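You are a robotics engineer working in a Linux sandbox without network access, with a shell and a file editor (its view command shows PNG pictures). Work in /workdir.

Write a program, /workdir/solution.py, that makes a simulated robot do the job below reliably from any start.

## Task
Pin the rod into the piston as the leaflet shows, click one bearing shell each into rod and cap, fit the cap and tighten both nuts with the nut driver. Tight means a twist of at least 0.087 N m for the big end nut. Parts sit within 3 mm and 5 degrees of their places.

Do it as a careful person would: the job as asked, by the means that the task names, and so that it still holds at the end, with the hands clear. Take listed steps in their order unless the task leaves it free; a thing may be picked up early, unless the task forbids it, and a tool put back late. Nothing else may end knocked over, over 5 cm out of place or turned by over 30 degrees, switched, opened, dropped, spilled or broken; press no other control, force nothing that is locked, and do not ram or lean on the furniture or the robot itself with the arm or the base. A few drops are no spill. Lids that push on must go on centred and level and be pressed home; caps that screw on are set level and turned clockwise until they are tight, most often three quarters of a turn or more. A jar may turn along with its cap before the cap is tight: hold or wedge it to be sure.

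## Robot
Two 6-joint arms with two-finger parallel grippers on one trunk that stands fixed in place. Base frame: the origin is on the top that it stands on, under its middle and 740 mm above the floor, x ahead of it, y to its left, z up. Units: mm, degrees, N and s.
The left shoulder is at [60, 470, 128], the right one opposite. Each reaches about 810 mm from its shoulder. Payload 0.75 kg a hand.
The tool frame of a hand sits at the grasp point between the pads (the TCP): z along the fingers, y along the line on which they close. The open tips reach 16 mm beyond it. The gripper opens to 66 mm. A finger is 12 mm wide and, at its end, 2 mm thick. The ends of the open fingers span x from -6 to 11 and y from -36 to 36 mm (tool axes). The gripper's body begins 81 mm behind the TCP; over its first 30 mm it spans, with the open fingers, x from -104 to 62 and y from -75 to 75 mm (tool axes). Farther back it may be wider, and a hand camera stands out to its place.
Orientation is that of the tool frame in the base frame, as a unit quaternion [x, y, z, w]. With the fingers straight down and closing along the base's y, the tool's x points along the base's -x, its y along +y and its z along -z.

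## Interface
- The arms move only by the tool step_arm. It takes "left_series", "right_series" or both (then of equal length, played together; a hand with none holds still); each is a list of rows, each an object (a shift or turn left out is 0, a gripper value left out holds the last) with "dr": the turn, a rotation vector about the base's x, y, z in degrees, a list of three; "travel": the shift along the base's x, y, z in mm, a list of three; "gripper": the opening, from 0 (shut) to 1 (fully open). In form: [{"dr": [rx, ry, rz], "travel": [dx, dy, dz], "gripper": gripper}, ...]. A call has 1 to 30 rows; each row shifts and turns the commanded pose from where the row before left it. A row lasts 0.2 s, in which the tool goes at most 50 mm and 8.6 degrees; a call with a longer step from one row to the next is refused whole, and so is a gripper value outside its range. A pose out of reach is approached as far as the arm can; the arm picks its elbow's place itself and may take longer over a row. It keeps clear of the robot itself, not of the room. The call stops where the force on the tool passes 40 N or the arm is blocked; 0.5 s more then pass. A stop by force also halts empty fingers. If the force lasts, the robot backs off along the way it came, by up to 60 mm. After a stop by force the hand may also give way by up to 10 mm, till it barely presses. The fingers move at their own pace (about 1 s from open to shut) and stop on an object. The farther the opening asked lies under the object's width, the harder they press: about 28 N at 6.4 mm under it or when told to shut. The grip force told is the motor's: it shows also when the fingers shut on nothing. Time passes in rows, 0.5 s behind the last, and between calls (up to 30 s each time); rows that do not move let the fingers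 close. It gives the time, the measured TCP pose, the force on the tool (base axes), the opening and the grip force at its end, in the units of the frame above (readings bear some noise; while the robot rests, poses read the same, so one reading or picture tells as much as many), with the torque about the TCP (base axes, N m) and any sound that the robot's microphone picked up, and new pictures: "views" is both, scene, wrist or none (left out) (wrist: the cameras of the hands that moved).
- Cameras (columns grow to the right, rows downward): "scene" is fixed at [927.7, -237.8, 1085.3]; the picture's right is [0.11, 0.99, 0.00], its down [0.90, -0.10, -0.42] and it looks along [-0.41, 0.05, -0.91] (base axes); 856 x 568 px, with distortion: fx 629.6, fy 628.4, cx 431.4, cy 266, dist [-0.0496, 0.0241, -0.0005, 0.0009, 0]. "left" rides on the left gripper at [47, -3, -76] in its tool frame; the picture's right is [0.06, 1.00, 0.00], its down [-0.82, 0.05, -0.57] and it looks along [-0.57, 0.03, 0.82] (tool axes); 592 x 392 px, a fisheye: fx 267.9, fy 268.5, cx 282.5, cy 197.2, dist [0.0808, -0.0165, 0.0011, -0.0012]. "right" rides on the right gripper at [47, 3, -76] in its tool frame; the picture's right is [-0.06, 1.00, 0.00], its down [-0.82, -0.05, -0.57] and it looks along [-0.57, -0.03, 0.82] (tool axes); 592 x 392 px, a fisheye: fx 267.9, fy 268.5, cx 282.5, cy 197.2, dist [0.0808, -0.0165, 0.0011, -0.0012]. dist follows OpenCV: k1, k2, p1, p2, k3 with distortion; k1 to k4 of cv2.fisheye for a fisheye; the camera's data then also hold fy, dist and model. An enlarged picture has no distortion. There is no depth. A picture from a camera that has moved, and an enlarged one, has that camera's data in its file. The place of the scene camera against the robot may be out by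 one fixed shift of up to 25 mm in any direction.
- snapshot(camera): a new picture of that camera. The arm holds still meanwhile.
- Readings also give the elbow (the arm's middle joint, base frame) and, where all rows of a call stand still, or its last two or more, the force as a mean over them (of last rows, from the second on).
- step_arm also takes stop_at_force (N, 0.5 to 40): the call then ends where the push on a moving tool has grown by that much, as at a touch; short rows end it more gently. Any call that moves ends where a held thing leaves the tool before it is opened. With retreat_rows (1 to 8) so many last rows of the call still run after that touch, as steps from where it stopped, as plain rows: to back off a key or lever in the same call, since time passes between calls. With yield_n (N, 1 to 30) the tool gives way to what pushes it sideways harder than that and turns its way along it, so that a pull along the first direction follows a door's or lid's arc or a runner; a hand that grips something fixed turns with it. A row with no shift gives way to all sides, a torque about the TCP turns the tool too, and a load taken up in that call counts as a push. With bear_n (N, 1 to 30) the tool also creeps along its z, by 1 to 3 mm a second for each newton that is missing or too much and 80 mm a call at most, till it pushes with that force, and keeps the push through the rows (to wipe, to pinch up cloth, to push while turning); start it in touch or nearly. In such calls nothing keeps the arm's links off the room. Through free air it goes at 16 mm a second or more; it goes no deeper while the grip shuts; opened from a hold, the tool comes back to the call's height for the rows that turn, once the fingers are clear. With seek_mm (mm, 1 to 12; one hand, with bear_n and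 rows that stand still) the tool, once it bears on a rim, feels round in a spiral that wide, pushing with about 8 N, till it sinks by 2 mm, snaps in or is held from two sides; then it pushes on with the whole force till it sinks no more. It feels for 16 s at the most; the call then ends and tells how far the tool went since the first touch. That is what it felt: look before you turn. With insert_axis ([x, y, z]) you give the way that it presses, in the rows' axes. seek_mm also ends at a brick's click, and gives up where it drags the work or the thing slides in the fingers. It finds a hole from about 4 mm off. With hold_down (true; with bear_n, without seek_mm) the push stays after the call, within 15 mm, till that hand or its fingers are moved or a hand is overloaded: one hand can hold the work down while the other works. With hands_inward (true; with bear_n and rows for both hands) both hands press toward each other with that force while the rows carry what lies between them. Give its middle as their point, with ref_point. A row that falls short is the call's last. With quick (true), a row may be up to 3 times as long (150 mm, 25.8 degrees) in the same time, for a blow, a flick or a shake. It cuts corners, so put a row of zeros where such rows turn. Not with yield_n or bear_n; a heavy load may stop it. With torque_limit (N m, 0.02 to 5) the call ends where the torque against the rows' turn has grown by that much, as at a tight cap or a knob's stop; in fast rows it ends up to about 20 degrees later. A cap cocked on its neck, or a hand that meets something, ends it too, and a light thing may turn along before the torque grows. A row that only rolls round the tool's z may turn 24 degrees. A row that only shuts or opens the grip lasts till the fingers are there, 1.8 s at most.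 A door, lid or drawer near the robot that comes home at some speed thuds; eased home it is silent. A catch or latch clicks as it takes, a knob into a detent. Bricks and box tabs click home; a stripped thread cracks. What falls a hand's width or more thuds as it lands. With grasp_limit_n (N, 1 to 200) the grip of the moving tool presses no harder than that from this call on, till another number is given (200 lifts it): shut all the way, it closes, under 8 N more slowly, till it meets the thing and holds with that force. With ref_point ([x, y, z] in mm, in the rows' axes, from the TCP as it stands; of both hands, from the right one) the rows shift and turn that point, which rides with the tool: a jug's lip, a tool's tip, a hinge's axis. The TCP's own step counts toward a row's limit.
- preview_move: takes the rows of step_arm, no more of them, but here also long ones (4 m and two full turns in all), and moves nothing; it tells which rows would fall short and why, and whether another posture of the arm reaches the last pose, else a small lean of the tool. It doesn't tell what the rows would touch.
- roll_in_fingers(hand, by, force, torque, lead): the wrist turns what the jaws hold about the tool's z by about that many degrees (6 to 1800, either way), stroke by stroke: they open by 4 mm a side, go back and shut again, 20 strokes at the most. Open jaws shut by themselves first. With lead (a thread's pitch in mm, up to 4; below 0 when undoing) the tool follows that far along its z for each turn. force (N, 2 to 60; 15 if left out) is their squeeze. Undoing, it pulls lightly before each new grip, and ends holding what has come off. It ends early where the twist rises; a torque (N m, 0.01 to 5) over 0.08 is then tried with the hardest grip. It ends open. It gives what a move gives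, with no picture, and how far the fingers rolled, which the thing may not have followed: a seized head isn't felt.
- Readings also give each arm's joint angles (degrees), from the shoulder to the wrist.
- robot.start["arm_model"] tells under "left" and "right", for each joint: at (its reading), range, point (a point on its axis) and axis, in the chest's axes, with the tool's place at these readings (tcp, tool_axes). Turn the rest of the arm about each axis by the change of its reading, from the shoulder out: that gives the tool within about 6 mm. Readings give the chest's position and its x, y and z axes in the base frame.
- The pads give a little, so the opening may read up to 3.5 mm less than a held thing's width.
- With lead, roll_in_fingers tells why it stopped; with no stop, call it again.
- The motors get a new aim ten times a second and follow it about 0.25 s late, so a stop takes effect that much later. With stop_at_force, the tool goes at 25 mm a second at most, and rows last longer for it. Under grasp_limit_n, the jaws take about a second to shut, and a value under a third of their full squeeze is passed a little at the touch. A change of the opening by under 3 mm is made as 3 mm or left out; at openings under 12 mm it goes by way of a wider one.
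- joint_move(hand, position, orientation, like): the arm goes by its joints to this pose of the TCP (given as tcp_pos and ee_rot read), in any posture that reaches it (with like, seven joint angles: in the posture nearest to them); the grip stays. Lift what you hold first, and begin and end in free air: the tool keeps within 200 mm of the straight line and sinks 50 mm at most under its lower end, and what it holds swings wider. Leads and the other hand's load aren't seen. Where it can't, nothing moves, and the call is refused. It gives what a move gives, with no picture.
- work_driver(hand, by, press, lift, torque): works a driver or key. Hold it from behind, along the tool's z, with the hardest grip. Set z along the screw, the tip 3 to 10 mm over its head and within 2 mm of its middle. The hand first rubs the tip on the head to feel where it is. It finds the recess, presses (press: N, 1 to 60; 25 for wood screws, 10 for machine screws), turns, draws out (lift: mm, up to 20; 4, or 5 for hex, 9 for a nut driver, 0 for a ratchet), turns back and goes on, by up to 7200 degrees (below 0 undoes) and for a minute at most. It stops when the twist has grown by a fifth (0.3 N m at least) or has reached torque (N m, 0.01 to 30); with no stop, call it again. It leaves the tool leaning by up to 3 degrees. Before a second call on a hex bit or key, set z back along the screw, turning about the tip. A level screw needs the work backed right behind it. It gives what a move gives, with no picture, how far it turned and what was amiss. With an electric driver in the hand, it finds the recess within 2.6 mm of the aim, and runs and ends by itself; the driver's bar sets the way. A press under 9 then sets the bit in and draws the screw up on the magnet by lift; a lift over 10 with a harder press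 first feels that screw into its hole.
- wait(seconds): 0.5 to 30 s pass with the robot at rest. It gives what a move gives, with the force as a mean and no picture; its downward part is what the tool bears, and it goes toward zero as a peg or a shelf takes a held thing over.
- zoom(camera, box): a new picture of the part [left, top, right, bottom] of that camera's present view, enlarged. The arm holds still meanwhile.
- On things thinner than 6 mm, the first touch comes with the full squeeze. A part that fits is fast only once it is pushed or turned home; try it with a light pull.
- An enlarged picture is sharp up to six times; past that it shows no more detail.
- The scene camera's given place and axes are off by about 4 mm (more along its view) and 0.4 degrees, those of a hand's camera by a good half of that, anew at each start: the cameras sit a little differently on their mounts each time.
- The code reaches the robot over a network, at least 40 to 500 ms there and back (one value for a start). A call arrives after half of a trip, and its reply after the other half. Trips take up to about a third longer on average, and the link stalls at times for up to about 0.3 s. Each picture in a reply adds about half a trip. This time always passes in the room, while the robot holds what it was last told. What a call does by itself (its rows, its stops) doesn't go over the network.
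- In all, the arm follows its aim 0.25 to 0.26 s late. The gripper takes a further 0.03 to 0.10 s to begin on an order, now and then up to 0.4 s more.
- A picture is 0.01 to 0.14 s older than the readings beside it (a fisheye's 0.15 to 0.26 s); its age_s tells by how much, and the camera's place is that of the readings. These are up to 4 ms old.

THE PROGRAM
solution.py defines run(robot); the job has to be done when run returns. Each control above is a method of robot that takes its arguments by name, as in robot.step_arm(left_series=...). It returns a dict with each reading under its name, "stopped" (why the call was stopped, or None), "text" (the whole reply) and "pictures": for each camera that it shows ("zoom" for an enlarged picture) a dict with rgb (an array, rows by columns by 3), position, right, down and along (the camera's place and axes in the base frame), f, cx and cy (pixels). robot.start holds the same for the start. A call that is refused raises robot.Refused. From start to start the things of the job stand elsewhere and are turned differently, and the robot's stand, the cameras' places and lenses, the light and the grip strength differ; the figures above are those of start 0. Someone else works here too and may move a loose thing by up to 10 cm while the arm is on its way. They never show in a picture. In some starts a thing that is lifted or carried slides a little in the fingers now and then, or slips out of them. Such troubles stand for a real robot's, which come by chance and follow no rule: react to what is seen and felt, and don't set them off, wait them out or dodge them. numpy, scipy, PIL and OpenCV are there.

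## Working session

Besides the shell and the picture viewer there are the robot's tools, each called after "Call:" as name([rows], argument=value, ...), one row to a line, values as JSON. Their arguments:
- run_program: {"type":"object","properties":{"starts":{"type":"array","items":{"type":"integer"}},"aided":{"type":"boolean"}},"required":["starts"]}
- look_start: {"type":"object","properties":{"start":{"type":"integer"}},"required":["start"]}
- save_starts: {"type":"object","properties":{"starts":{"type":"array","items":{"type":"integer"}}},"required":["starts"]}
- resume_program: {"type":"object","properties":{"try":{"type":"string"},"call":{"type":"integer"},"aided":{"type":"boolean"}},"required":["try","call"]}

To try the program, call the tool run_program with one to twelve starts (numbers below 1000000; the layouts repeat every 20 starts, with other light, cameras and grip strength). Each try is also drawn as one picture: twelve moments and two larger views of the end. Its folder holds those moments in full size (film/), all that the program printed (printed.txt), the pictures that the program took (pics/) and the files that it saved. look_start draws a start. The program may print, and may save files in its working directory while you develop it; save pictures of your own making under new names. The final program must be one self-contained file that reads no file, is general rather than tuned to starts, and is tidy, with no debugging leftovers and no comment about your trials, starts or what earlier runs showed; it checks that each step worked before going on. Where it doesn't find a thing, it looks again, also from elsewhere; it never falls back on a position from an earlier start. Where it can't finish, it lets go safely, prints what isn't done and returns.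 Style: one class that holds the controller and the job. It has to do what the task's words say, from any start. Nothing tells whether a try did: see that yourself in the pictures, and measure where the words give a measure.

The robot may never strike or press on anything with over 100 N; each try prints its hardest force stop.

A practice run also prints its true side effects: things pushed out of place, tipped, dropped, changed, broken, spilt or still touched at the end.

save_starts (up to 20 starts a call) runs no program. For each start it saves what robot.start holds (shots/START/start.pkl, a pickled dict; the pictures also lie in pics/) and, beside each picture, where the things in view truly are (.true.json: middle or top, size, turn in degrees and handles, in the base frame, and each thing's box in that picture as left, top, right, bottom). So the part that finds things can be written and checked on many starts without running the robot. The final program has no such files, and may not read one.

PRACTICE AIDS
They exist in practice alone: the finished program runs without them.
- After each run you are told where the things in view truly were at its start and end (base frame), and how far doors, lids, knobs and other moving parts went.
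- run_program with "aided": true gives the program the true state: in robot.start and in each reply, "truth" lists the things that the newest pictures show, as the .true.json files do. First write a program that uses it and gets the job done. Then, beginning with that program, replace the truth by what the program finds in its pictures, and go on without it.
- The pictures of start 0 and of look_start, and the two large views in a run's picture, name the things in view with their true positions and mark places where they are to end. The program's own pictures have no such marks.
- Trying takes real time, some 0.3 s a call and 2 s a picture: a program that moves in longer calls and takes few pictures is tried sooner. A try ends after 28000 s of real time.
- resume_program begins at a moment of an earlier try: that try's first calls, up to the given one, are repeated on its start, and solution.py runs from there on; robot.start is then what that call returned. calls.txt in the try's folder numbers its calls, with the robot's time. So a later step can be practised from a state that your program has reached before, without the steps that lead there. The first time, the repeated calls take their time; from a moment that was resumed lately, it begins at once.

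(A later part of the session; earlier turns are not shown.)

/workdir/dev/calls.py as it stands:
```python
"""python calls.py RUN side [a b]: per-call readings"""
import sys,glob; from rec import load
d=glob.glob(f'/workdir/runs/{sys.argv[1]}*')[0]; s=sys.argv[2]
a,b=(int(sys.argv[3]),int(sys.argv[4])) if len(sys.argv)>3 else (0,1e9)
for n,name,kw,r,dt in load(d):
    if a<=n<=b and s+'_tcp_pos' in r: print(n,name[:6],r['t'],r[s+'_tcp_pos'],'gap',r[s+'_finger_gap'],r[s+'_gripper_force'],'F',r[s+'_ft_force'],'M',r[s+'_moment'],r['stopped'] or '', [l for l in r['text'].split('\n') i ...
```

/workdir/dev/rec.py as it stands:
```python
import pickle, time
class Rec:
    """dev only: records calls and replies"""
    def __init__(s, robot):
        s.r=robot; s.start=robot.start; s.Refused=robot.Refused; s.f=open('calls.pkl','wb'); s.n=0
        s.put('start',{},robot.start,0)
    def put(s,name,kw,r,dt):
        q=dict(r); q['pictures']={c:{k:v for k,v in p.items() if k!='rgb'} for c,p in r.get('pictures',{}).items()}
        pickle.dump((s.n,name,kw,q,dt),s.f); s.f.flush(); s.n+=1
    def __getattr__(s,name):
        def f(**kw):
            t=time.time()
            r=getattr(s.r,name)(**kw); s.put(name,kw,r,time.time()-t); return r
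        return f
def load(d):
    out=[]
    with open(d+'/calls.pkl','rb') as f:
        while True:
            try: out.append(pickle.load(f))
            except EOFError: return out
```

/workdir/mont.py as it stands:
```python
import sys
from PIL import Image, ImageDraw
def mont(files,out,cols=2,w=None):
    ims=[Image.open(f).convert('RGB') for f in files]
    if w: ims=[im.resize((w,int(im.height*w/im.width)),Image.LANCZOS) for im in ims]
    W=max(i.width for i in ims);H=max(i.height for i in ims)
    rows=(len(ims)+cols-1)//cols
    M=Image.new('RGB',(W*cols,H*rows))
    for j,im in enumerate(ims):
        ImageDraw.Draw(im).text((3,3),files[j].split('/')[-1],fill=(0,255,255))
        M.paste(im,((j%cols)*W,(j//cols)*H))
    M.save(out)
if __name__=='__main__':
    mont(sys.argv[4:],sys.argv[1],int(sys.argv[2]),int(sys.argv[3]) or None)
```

```bash
cd /workdir; python mont.py pics/m.png 2 800 runs/063_start3/look_0074_left_re.jpg runs/063_start17/look_0126_right_re.jpg runs/063_start17/look_0147_scene_re.jpg runs/063_start2/look_0303_left_re.jpg runs/063_start6/look_0257_scene_re.jpg runs/063_start6/look_0309_scene_re.jpg; sed -n '/DROP rod/,/TROUBLE/p' runs/063_start17/log.txt | cut -c1-160; sed -n '/located driver/,/inspect driver \[-63/p' runs/063_start6/log.txt | cut -c1-160 | head -60
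```

```text
[110 t154] DROP rod [ -69.58 -159.67  195.33   -0.07   -0.08    0.24]
[112 t158] NOT DROPPED 17.0
[113 t164] travel right tilt 16 head 27 x [-0.97 -0.03 -0.26] at [-159. -144.  204.] 1.7s
[115 t171] travel left tilt 64 head -86 x [ 0.1  -0.43  0.9 ] at [-135.  -79.  182.] 0.0s
[117 t173] look left FAIL rod:0.12/48 board:0.70/153 0.8s
[117 t173]       rod [-0.05 -0.1   0.71 -0.13  0.09 -0.02]
[117 t173]       left [ 0.49 -1.63  0.13  0.4  -0.04  0.15]
[119 t173] look scene ok board:0.96/1444 0.0s
[119 t173] follow_board [-0.01  0.05 -0.   -0.   -0.   -0.01]
[120 t173] rediscover rod False  1.4s
[120 t173] look left FAIL rod:0.12/49 board:0.70/153 0.7s
[120 t173]       rod [-0.08 -0.13  0.76 -0.13  0.1   0.02]
[120 t173]       left [ 0.47 -1.67  0.15  0.39 -0.05  0.13]
[123 t179] look left scene FAIL rod:0.13/134 board:0.66/297 1.5s
[123 t179]       rod [ 0.19  0.14 -1.08 -0.19 -0.35  0.01]
[123 t179]       right [-0.14 -0.63  0.2   0.12  0.11 -0.16]
[123 t179]       left [ 0.37 -1.67  0.32  0.41 -0.04  0.14]
[125 t179] look scene ok board:0.96/1436 0.0s
[125 t179] follow_board [-0. -0. -0. -0. -0. -0.]
[126 t179] rediscover rod False  1.3s
[126 t179] look left scene FAIL rod:0.12/124 board:0.64/287 1.5s
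[126 t179]       rod [ 0.23  0.14 -1.37 -0.16 -0.32 -0.01]
[126 t179]       left [ 0.51 -1.59  0.14  0.42 -0.04  0.08]
[126 t179] TROUBLE Unfinished('the rod is not where it should be') miss_thing:1139 < expect:1760 < grasp:1737 < hand_over:1816 < fetch:1974
[257 t393] located driver [ -1.81 300.03  28.8   80.97 -46.58 -46.57]
[257 t393] choose driver ld 2.4 30.5 tilt 35 head 30 x [0.71 0.41 0.57] at [-53. 270.  33.] 0.2s
[258 t400] travel left tilt 35 head 30 x [0.71 0.41 0.57] at [-73. 260.  65.] 0.0s
[260 t402] look left ok board:0.94/200 0.0s
[262 t404] look left FAIL board:0.89/113 driver:0.21/43 0.6s
[262 t404]       driver [-0.41 -0.04  4.48  0.03  1.67  0.  ]
[264 t404] look scene ok board:0.94/1240 0.0s
[264 t404] follow_board [ 0.   -0.03 -0.    0.   -0.    0.  ]
[264 t404] look left FAIL board:0.89/108 driver:0.19/36 0.5s
[264 t404]       driver [ 0.67 -0.18 -0.34  0.31 -0.4  -0.17]
[267 t408] look left scene FAIL board:0.70/258 driver:0.43/160 1.2s
[267 t408]       driver [ 0.25  1.39 -0.38 -0.04 -0.01  1.17]
[269 t408] look scene ok board:0.94/1240 0.0s
[269 t408] follow_board [-0.  0. -0.  0. -0. -0.]
[269 t408] look left scene FAIL board:0.69/259 driver:0.41/159 1.2s
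[269 t408]       driver [ 0.25  1.4   2.95 -0.12  0.03  1.92]
[269 t408] TROUBLE Unfinished('the driver is not where it should be') miss_thing:1139 < expect:1760 < grasp:1737 < fetch:1970 < fetch_driver:2368
[272 t415] fingers left 44 -> 43.6 force 0.1
[275 t423] travel left tilt 10 head -14 x [-0.92  0.35 -0.18] at [-249.  325.  338.] 0.0s
[277 t423] look scene ok board:0.94/1272 0.0s
[277 t423] follow_board [ 0. -0. -0.  0. -0. -0.]
[278 t423] inspect driver [-40. 278.  29.]
[279 t430] travel left tilt 28 head -35 x [-0.44 -0.89  0.08] at [-116.  280.  157.] 0.0s
[281 t431] look left ok board:0.93/208 cap:0.81/47 0.0s
[282 t431] rediscover driver False  0.3s
[282 t431] rediscover driver True [13.95  6.95 -4.69  3.18 -8.95  0.77] 0.4s
[282 t431] located driver [  9.26 290.32  35.75  80.45 -55.58 -51.84]
[282 t431] choose driver ld 2.5 30.5 tilt 38 head 21 x [0.73 0.29 0.62] at [-46. 269.  36.] 0.2s
[284 t442] travel left tilt 38 head 21 x [0.73 0.29 0.62] at [-69. 261.  68.] 0.0s
[286 t444] look left ok board:0.90/244 0.0s
[288 t446] look left FAIL board:0.94/133 driver:0.56/105 0.6s
[288 t446]       driver [-3.67  4.21  3.88  2.9   2.78  0.83]
[290 t446] look scene ok board:0.94/1234 0.0s
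[290 t446] follow_board [-0.01  0.   -0.    0.   -0.    0.  ]
[290 t446] look left FAIL board:0.91/135 driver:0.58/105 0.7s
[290 t446]       driver [-3.72  3.12  3.71  2.28  2.83  1.6 ]
[293 t450] look left scene FAIL board:0.69/292 driver:0.37/131 1.3s
[293 t450]       driver [0.29 0.31 4.95 2.25 0.64 8.  ]
[295 t450] look scene ok board:0.94/1237 0.0s
[295 t450] follow_board [-0. -0. -0.  0. -0. -0.]
[295 t450] look left scene FAIL board:0.71/299 driver:0.41/141 1.2s
[295 t450]       driver [-3.88 -0.4   3.45 -0.33  3.03  2.81]
[295 t450] TROUBLE Unfinished('the driver is not where it should be') miss_thing:1139 < expect:1760 < grasp:1737 < fetch:1970 < fetch_driver:2368
[298 t458] fingers left 44 -> 43.6 force 0.1
[301 t465] travel left tilt 11 head -15 x [-0.92  0.35 -0.19] at [-248.  325.  340.] 0.0s
[303 t465] look scene ok board:0.94/1272 0.0s
[303 t465] follow_board [ 0.01  0.   -0.    0.   -0.   -0.  ]
[304 t465] inspect driver [-32. 274.  33.]
[305 t472] travel left tilt 28 head -35 x [-0.44 -0.89  0.08] at [-109.  276.  157.] 0.0s
[307 t473] look left ok board:0.94/224 cap:0.89/54 0.0s
[308 t473] rediscover driver False  0.3s
[308 t473] rediscover driver False  0.3s
[309 t473] rediscover driver False  0.1s
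[309 t473] rediscover driver False  0.1s
[310 t482] travel left tilt 10 head -14 x [-0.92  0.34 -0.18] at [-247.  326.  339.] 0.0s
[311 t482] inspect driver [-63 264  20]
```

View /workdir/pics/m.png

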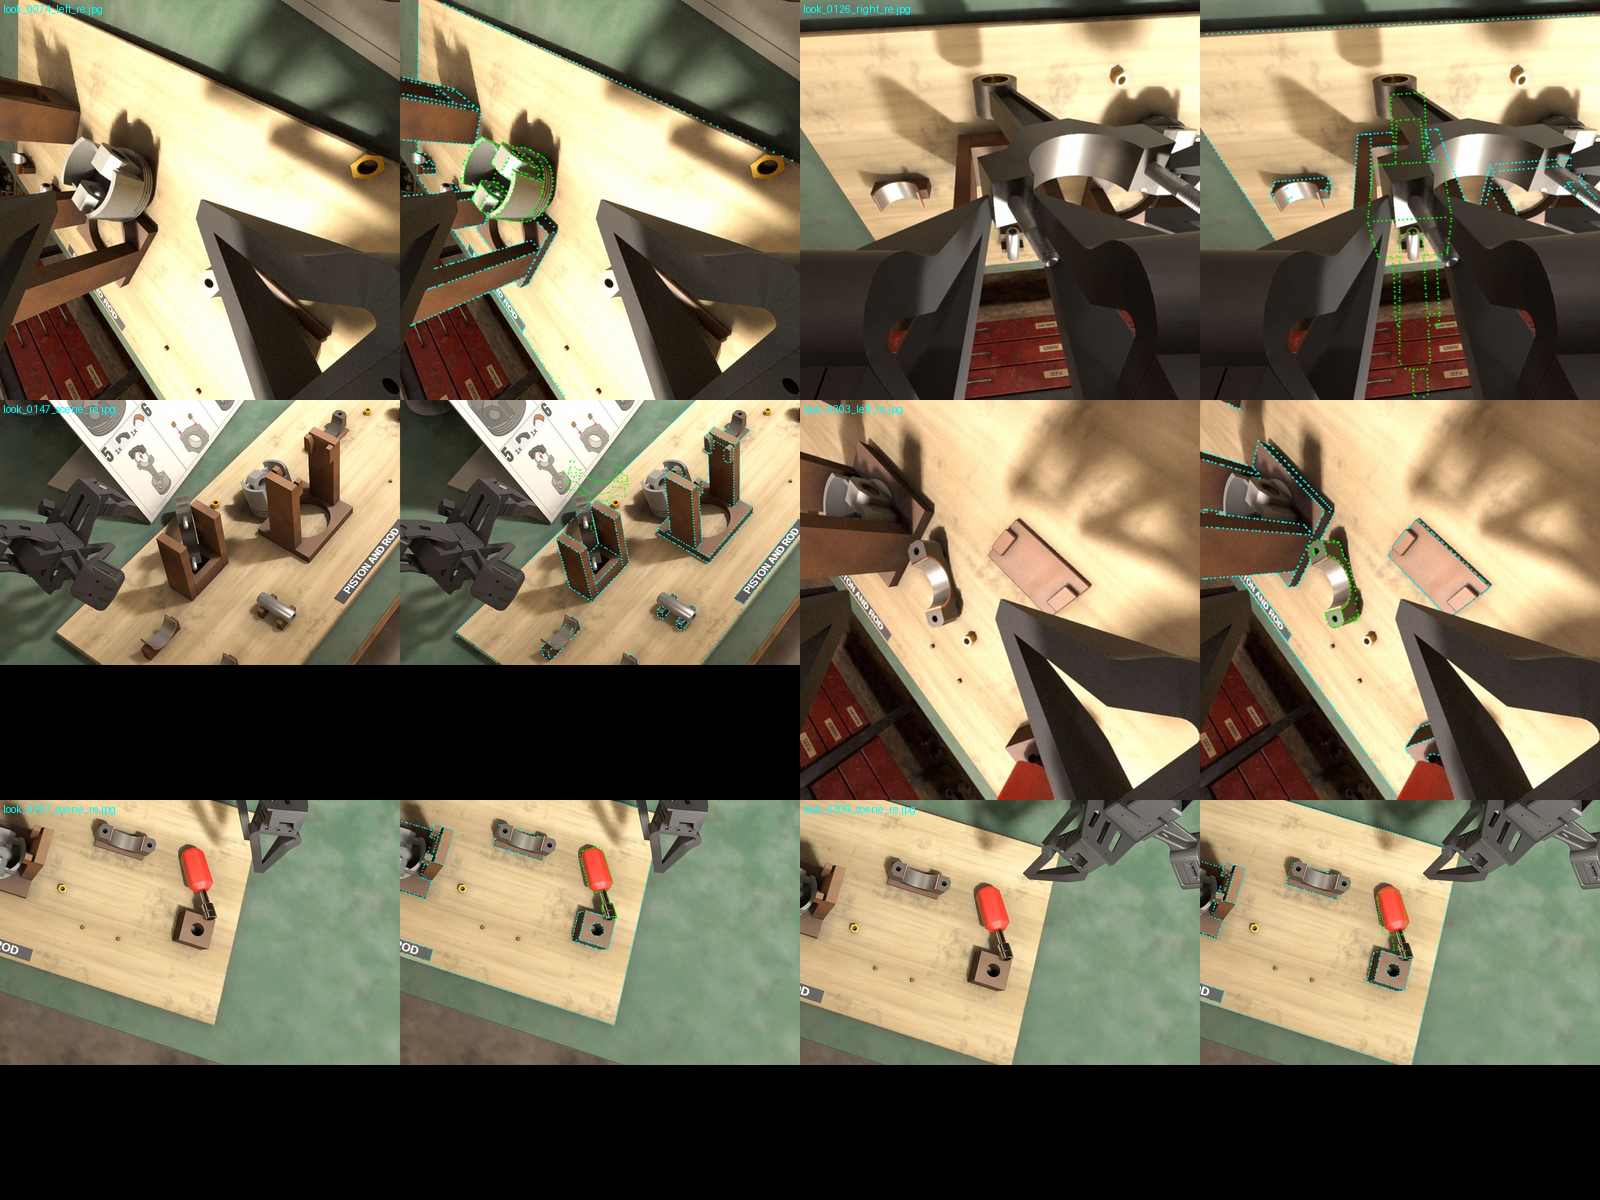

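```bash
cd /workdir; for s in 10 6 3; do echo "-- $s"; grep -E "follow_board|STOP" runs/063_start$s/log.txt | awk '{gsub(/[\[\]]/,""); if ($3=="STOP" || $4*$4+$5*$5>2) print}' | cut -c1-120; done; ls runs/063_start6/film; grep -n "^\[\(3[0-9][0-9]\|4[0-9][0-9]\) .*\(left\|right\) \[" runs/063_start6/log.txt | head -20;  grep -n "^\[\(3[0-9][0-9]\|4[0-9][0-9]\) .*\(FAIL\)" runs/063_start10/log.txt | head
```

```text
-- 10
329 t467 STOP stopped in row 9 (left hand): the held thing left the tool; the commanded pose is now the measured one
337 t477 follow_board   7.35 -17.65  -0.02   0.     0.    -2.41
-- 6
463 t814 STOP stopped in row 16 (right hand): the arm was blocked (hand on the other arm); the commanded pose is now the
466 t819 STOP stopped in row 10 (right hand): the arm was blocked (hand on the other arm); the commanded pose is now the
468 t822 STOP stopped in row 2 (right hand): the arm was blocked (hand on the other arm); the commanded pose is now the 
483 t846 follow_board 12.82  2.97 -0.    0.   -0.    2.02
-- 3
00_0s.png
01_41s.png
02_104s.png
03_166s.png
04_262s.png
05_372s.png
06_447s.png
07_482s.png
08_604s.png
09_753s.png
10_868s.png
11_939s.png
305:[364 t594]       right [-0.61  0.1   0.37 -0.13  0.04 -0.08]
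313:[370 t611]       right [-0.01  1.2  -1.38  0.02 -0.11  0.16]
329:[384 t650]       left [-0.27  0.65 -0.25  0.02  0.01 -0.09]
337:[389 t661]       left [ 0.43  0.97 -0.42  0.03  0.14 -0.14]
```

View /workdir/runs/063_start6/film.png

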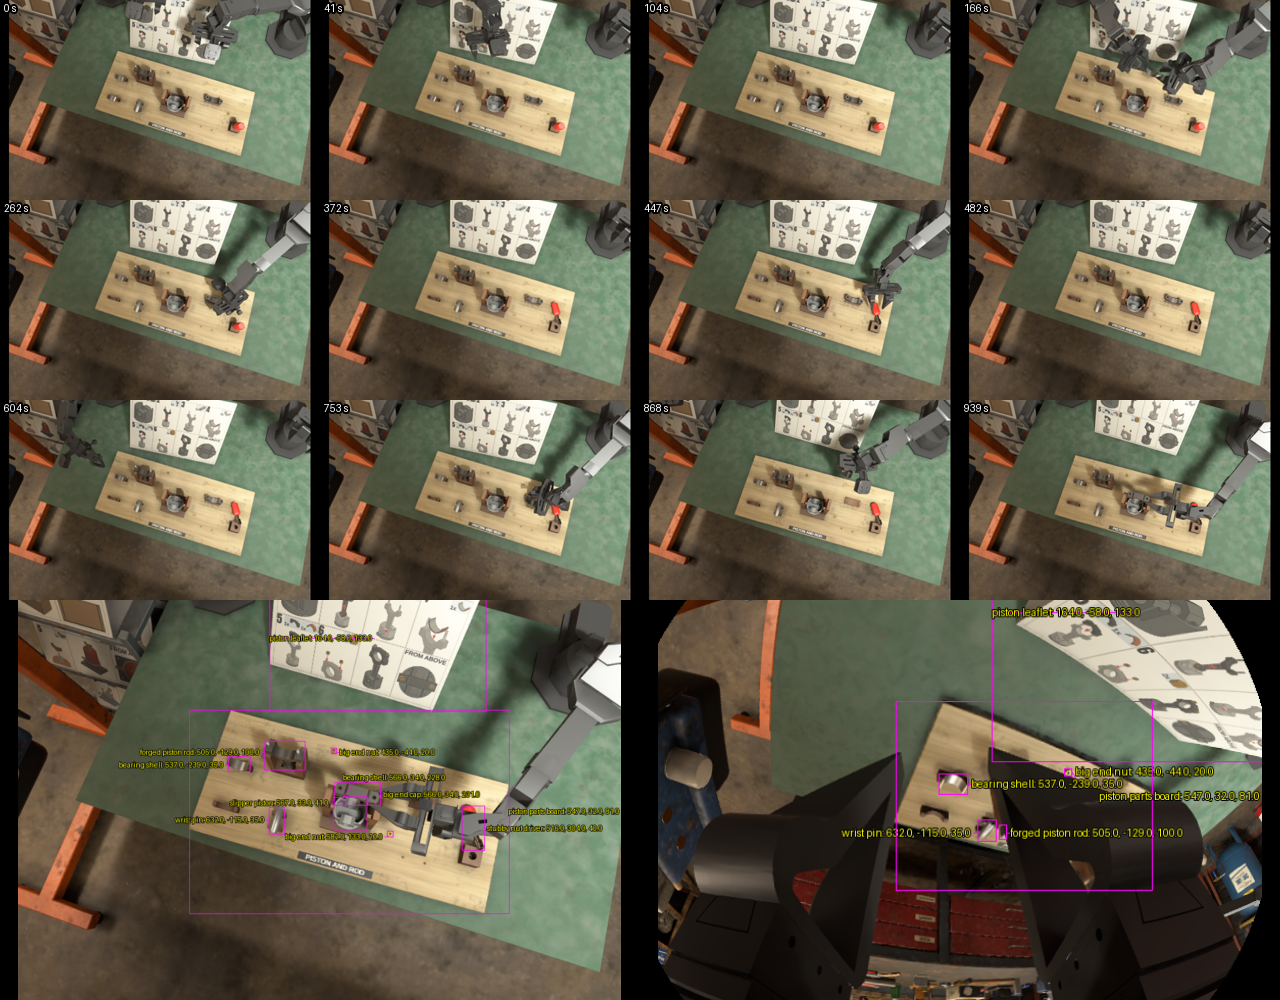

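```bash
cd /workdir; sed -n '/STEP cap/,$p' runs/063_start6/log.txt | cut -c1-200 | head -70; cd dev; python calls.py 063_start6 right 460 480 | cut -c1-230;  python calls.py 063_start6 left 460 470 | cut -c1-130
```

```text
[424 t734] === STEP cap
[424 t734] choose cap lh 8.0 20 tilt 25 head -91 x [-0.01 -0.91  0.42] at [-70. 141.  47.] 0.3s
[425 t740] travel left tilt 25 head -91 x [-0.01 -0.91  0.42] at [-69. 159.  83.] 0.0s
[427 t741] look left ok board:0.99/216 cap:0.96/80 0.0s
[429 t743] look left ok board:0.52/54 cap:1.00/143 0.1s
[432 t746] look left ok board:0.83/80 cap:0.99/142 0.1s
[439 t754] settle left 0.87 in 7
[440 t755] fingers left 0 -> 19.9 force 31.1
[446 t760] look left ok board:0.97/28 cap:0.98/154 0.1s
[448 t770] DROP cap [ -57.85  208.47  231.7   117.12  -34.83 -100.67]
[450 t772] NOT DROPPED 19.9
[453 t789] travel left tilt 112 head -9 x [0.1  0.98 0.14] at [-106.  130.  245.] 0.2s
[456 t799] travel right tilt 100 head 80 x [ 0.9  -0.22  0.37] at [-133.   33.  221.] 0.0s
[458 t801] look right FAIL cap:0.28/106 0.6s
[458 t801]       cap [-1.03 -0.39 -0.37 -0.2  -0.36  0.5 ]
[460 t801] look scene ok board:0.93/1256 0.0s
[460 t801] follow_board [-0.02  0.01 -0.    0.   -0.    0.01]
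[461 t801] rediscover cap True [ -0.69 -11.79   6.91  25.14  -0.82   1.33] 1.1s
[461 t801] look right ok cap:0.85/293 0.1s
[463 t814] STOP stopped in row 16 (right hand): the arm was blocked (hand on the other arm); the commanded pose is now the measured one
[465 t815] look right ok cap:0.88/243 0.1s
[466 t819] STOP stopped in row 10 (right hand): the arm was blocked (hand on the other arm); the commanded pose is now the measured one
[468 t822] STOP stopped in row 2 (right hand): the arm was blocked (hand on the other arm); the commanded pose is now the measured one
[474 t830] settle right 86.13 in 9
[474 t830] TROUBLE Unfinished('the fingers missed the cap') grasp:1750 < hand_over:1816 < fetch:1974 < step:24 < logged:70
[478 t836] fingers right 30 -> 30.0 force 0.1
[481 t846] travel right tilt 3 head -3 x [-0.9  -0.43 -0.04] at [-170. -450.  372.] 0.0s
[483 t846] look scene ok board:0.93/1267 0.0s
[483 t846] follow_board [12.82  2.97 -0.    0.   -0.    2.02]
[484 t846] choose cap lh 14.1 20 tilt 110 head -10 x [0.04 0.95 0.32] at [-110.  151.  227.] 3.2s
[485 t852] travel right tilt 2 head -77 x [-0.91 -0.4   0.01] at [-172. -470.  390.] 0.0s
[487 t862] travel left tilt 19 head -99 x [-0.96 -0.25  0.14] at [-154.   72.  187.] 0.0s
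[490 t865] travel right tilt 2 head -77 x [-0.92 -0.4   0.01] at [-171. -471.  390.] 0.0s
[492 t867] look right FAIL board:0.92/55 0.3s
[494 t867] look scene ok board:0.94/1257 0.0s
[494 t867] follow_board [-0.   -0.01 -0.    0.    0.    0.  ]
[495 t867] rediscover cap True [ 0.11 -0.34 -0.03  0.42 -0.15 -0.27] 1.0s
[495 t867] look right FAIL board:0.87/54 0.4s
[498 t872] look right scene ok board:0.94/93 cap:0.99/245 0.1s
[498 t872]       cap [-0.    0.36 -0.79 -0.25  0.19  0.15]
[501 t876] look right FAIL board:0.91/71 0.2s
[503 t876] look scene ok board:0.94/1254 0.0s
[503 t876] follow_board [ 0.02  0.01 -0.    0.   -0.   -0.  ]
[504 t876] rediscover cap True [ 0.01 -0.36  0.78  0.25 -0.22 -0.16] 0.9s
[504 t876] look right FAIL board:0.91/67 0.2s
[511 t892] settle right 0.75 in 7
[512 t893] fingers right 0 -> 23.8 force 31.8
[514 t895] fingers left 30 -> 29.9 force 0.1
[516 t900] travel left tilt 11 head -17 x [-0.91  0.38 -0.18] at [-249.  331.  339.] 0.0s
[518 t901] look right ok board:1.00/12 cap:0.88/262 0.1s
[518 t901]       cap [-0.28  0.42  0.16  0.51  0.1  -0.7 ]
[518 t901] choose cap rh 7.1 24 tilt 99 head 79 x [ 0.68 -0.25  0.69] at [-165.   50.  167.] 0.0s
[519 t908] travel right tilt 57 head 67 x [-0.75  0.57  0.34] at [-74. -91. 219.] 0.1s
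[522 t917] travel left tilt 84 head -77 x [0.65 0.07 0.76] at [-106.   29.  208.] 0.0s
[524 t918] look left ok board:0.64/69 cap:0.90/304 0.1s
[527 t921] look left ok board:0.65/71 cap:0.84/288 0.1s
[528 t923] settle left 0.29 in 1
[529 t924] fingers left 0 -> 19.8 force 32.0
[531 t926] fingers right 34 -> 33.8 force 0.2
[533 t932] travel right tilt 10 head 25 x [-0.89 -0.41 -0.18] at [-277. -378.  337.] 0.0s
[535 t934] look left ok board:0.82/72 cap:0.94/347 0.1s
[535 t934] choose cap ld 0.8 20 tilt 84 head -77 x [0.65 0.06 0.76] at [-97. -12. 205.] 0.0s
[536 t938] travel left tilt 75 head -90 x [-0.   -0.26  0.97] at [ -1.  42. 229.] 0.0s
[536 t938] ARRIVED cap
[536 t938] checkpoint s4
[536 t938] RESULT cap None
[536 t938] TROUBLE Unfinished('there is no free way for the left arm') travel:1645 < travel:60 < put_down:1846 < lay_aside:1860 < withdraw:2514
462 step_a 809.9 [391.9, -49.2, 29.0] gap 30.6 2.0 F [-2.4, 10.6, 38.4] M [0.63, -0.02, -0.04]  []
463 step_a 813.9 [474.2, -12.1, 149.0] gap 30.0 0.1 F [-3.9, -7.9, 2.1] M [-0.08, 0.05, 0.18] stopped in row 16 (right hand): the arm was blocked (hand on the other arm); the commanded pose is now the measured one []
464 wait 815.2 [474.4, -12.2, 149.2] gap 30.0 0.1 F [-2.8, -6.3, 1.4] M [0.02, 0.2, 0.07]  []
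466 step_a 819.1 [493.3, 77.7, 262.5] gap 30.0 0.0 F [0.7, -0.2, 0.0] M [-0.16, 0.11, 0.0] stopped in row 10 (right hand): the arm was blocked (hand on the other arm); the commanded pose is now the measured one []
467 step_a 820.7 [482.9, 79.0, 250.2] gap 30.0 0.0 F [13.5, -6.6, 7.5] M [-0.73, 0.41, 1.28]  []
468 step_a 822.1 [485.7, 81.3, 246.2] gap 30.0 0.1 F [5.3, 8.2, -0.4] M [-0.12, 0.17, 0.02] stopped in row 2 (right hand): the arm was blocked (hand on the other arm); the commanded pose is now the measured one []
469 step_a 823.8 [480.8, 82.2, 234.7] gap 30.0 0.0 F [14.0, -6.3, 5.3] M [-0.5, 0.15, 1.38]  []
470 step_a 825.5 [485.5, 83.8, 245.7] gap 30.0 0.1 F [-7.6, -13.4, 0.0] M [-0.06, -0.23, 0.36]  []
471 step_a 826.7 [480.5, 83.0, 237.1] gap 30.0 0.0 F [2.4, 2.8, 1.8] M [-0.09, 0.11, -0.02]  []
472 step_a 827.9 [484.3, 83.8, 234.1] gap 30.0 0.1 F [-7.5, -13.1, 0.5] M [-0.03, -0.22, 0.39]  []
473 step_a 829.2 [480.7, 83.2, 230.1] gap 30.0 0.0 F [3.5, 2.4, 2.4] M [-0.15, 0.18, 0.1]  []
474 step_a 830.4 [482.1, 84.8, 229.8] gap 30.0 0.1 F [-7.1, -12.6, 1.2] M [-0.11, -0.2, 0.49]  []
475 joint_ 831.4 [482.4, 85.0, 230.1] gap 30.0 0.1 F [-5.7, -12.8, 2.5] M [0.01, -0.15, 0.3]  []
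476 step_a 833.0 [556.5, 30.7, 255.3] gap 30.0 0.1 F [-7.9, -8.7, 0.2] M [0.08, -0.18, -0.02]  []
477 step_a 834.5 [631.4, -24.1, 284.1] gap 30.0 0.1 F [-11.0, -10.9, 1.0] M [0.06, -0.16, 0.03]  []
478 step_a 835.5 [631.2, -23.7, 284.1] gap 30.0 0.1 F [-11.6, -9.6, 1.0] M [0.16, -0.11, -0.06]  []
479 step_a 836.8 [670.1, -82.6, 295.8] gap 30.0 0.0 F [2.8, 0.6, -5.8] M [-0.21, 0.1, 0.13]  []
480 step_a 841.4 [656.0, -458.1, 435.4] gap 30.0 0.0 F [16.9, 6.7, 6.4] M [-0.11, -0.1, 0.09]  []
462 step_a 809.9 [454.5, 173.1, 245.6] gap 19.9 31.7 F [0.0, -0.7, -2.3] M [0.02, 0.07, -0.03]  []
463 step_a 813.9 [457.4, 180.4, 240.5] gap 19.9 32.0 F [0.5, 0.9, -0.8] M [0.02, -0.12, -0.01] stopped in row 16 (right hand): the
464 wait 815.2 [457.4, 180.4, 240.5] gap 19.9 32.2 F [-0.3, 0.0, -1.4] M [0.01, -0.12, -0.04]  []
466 step_a 819.1 [459.0, 186.6, 234.7] gap 19.9 31.7 F [0.1, 0.3, 0.5] M [0.02, -0.11, -0.02] stopped in row 10 (right hand): the 
467 step_a 820.7 [457.5, 186.9, 230.6] gap 19.9 32.0 F [-8.3, 9.9, -4.1] M [1.09, -0.36, -1.78]  []
468 step_a 822.1 [458.9, 190.1, 229.0] gap 19.9 32.2 F [-0.2, 1.4, -1.2] M [-0.01, -0.15, 0.04] stopped in row 2 (right hand): the
469 step_a 823.8 [456.5, 187.8, 226.2] gap 19.9 31.9 F [-8.9, 8.5, -3.9] M [0.96, -0.26, -1.8]  []
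470 step_a 825.5 [457.6, 190.7, 225.6] gap 19.9 32.1 F [0.0, 2.3, -1.2] M [0.06, 0.01, -0.28]  []
```

```bash
cd /workdir/dev; python - <<'E'
from rec import load
for n,name,kw,r,dt in load('/workdir/runs/063_start6'):
    if n in (455,456,462,463,466,474,475,476,477,479,480,481,485,488,489,490,499,505,506) : print(n,name,len(kw.get('right_series',[])),r.get('right_joint angles'),r.get('right_tcp_pos'),[l[:150] for l in r['text'].split('\n') if 'short' in l or 'reach' in l])
E
```

```text
455 step_arm 19 [36.6, 9.8, 0.0, 87.6, 73.4, 75.1, 58.1] [311.7, -52.9, 313.5] []
456 step_arm 18 [46.1, 34.2, 0.0, 87.0, 135.6, 53.4, 107.0] [420.1, 65.9, 223.1] []
462 step_arm 21 [56.8, 33.4, 0.0, 82.0, -17.6, 51.6, 89.0] [391.9, -49.2, 29.0] []
463 step_arm 21 [64.3, 44.0, 0.0, 81.0, -111.6, 70.2, 85.4] [474.2, -12.1, 149.0] []
466 step_arm 10 [53.0, 41.6, 0.0, 73.7, -173.7, 48.5, 79.5] [493.3, 77.7, 262.5] []
474 step_arm 2 [53.9, 43.0, 0.0, 76.3, -174.5, 49.7, 75.0] [482.1, 84.8, 229.8] []
475 joint_move 0 [53.9, 43.0, 0.0, 76.1, -174.5, 49.7, 75.0] [482.4, 85.0, 230.1] []
476 step_arm 4 [46.6, 43.2, 0.0, 71.7, -173.6, 47.5, 76.5] [556.5, 30.7, 255.3] []
477 step_arm 3 [39.6, 46.1, 0.0, 61.5, -171.3, 42.3, 76.7] [631.4, -24.1, 284.1] []
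479 step_arm 2 [34.5, 45.6, 0.0, 60.8, -168.7, 42.6, 77.1] [670.1, -82.6, 295.8] []
480 step_arm 19 [19.1, 37.0, 0.0, 26.3, -72.0, 75.7, 10.8] [656.0, -458.1, 435.4] []
481 step_arm 18 [9.4, -0.8, 0.0, 62.5, -1.2, 115.8, -14.6] [384.5, -420.2, 371.2] []
485 step_arm 11 [5.9, 9.6, 0.0, 44.8, -3.0, 125.7, -19.5] [411.5, -442.3, 389.0] ['right hand out of reach, approached as far as the arm can: row 2 (row 2: joint 5 at its end (1 is at the shoulder); short by 21.0 mm and 2.0 degrees)']
488 joint_move 0 [5.8, 9.8, 0.0, 44.4, -3.0, 125.8, -19.6] [411.9, -442.8, 389.9] []
489 step_arm 19 [5.8, 9.9, 0.0, 44.3, -3.4, 125.9, -19.8] [412.0, -443.8, 389.3] ['right hand out of reach, approached as far as the arm can: row 1 (row 1: joint 5 at its end (1 is at the shoulder); short by 35.0 mm and 3.0 degrees)']
490 step_arm 18 [5.8, 9.9, 0.0, 44.4, -3.4, 125.7, -19.8] [412.8, -443.5, 388.8] ['right hand out of reach, approached as far as the arm can: row 1 (row 1: joint 5 at its end (1 is at the shoulder); short by 18.0 mm and 7.0 degrees)']
499 step_arm 2 [7.4, 10.3, 0.0, 44.0, -3.2, 125.9, -18.2] [413.4, -433.8, 388.1] ['right hand out of reach, approached as far as the arm can: row 1 (row 1: joint 5 at its end (1 is at the shoulder); short by 1.0 mm and 0.0 degrees)']
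505 joint_move 0 [49.4, 40.7, 0.0, 89.7, 140.0, 57.1, 77.5] [391.1, 82.4, 149.3] []
506 step_arm 2 [48.6, 38.9, 0.0, 89.9, 139.5, 57.5, 76.6] [396.6, 76.7, 168.5] []
```

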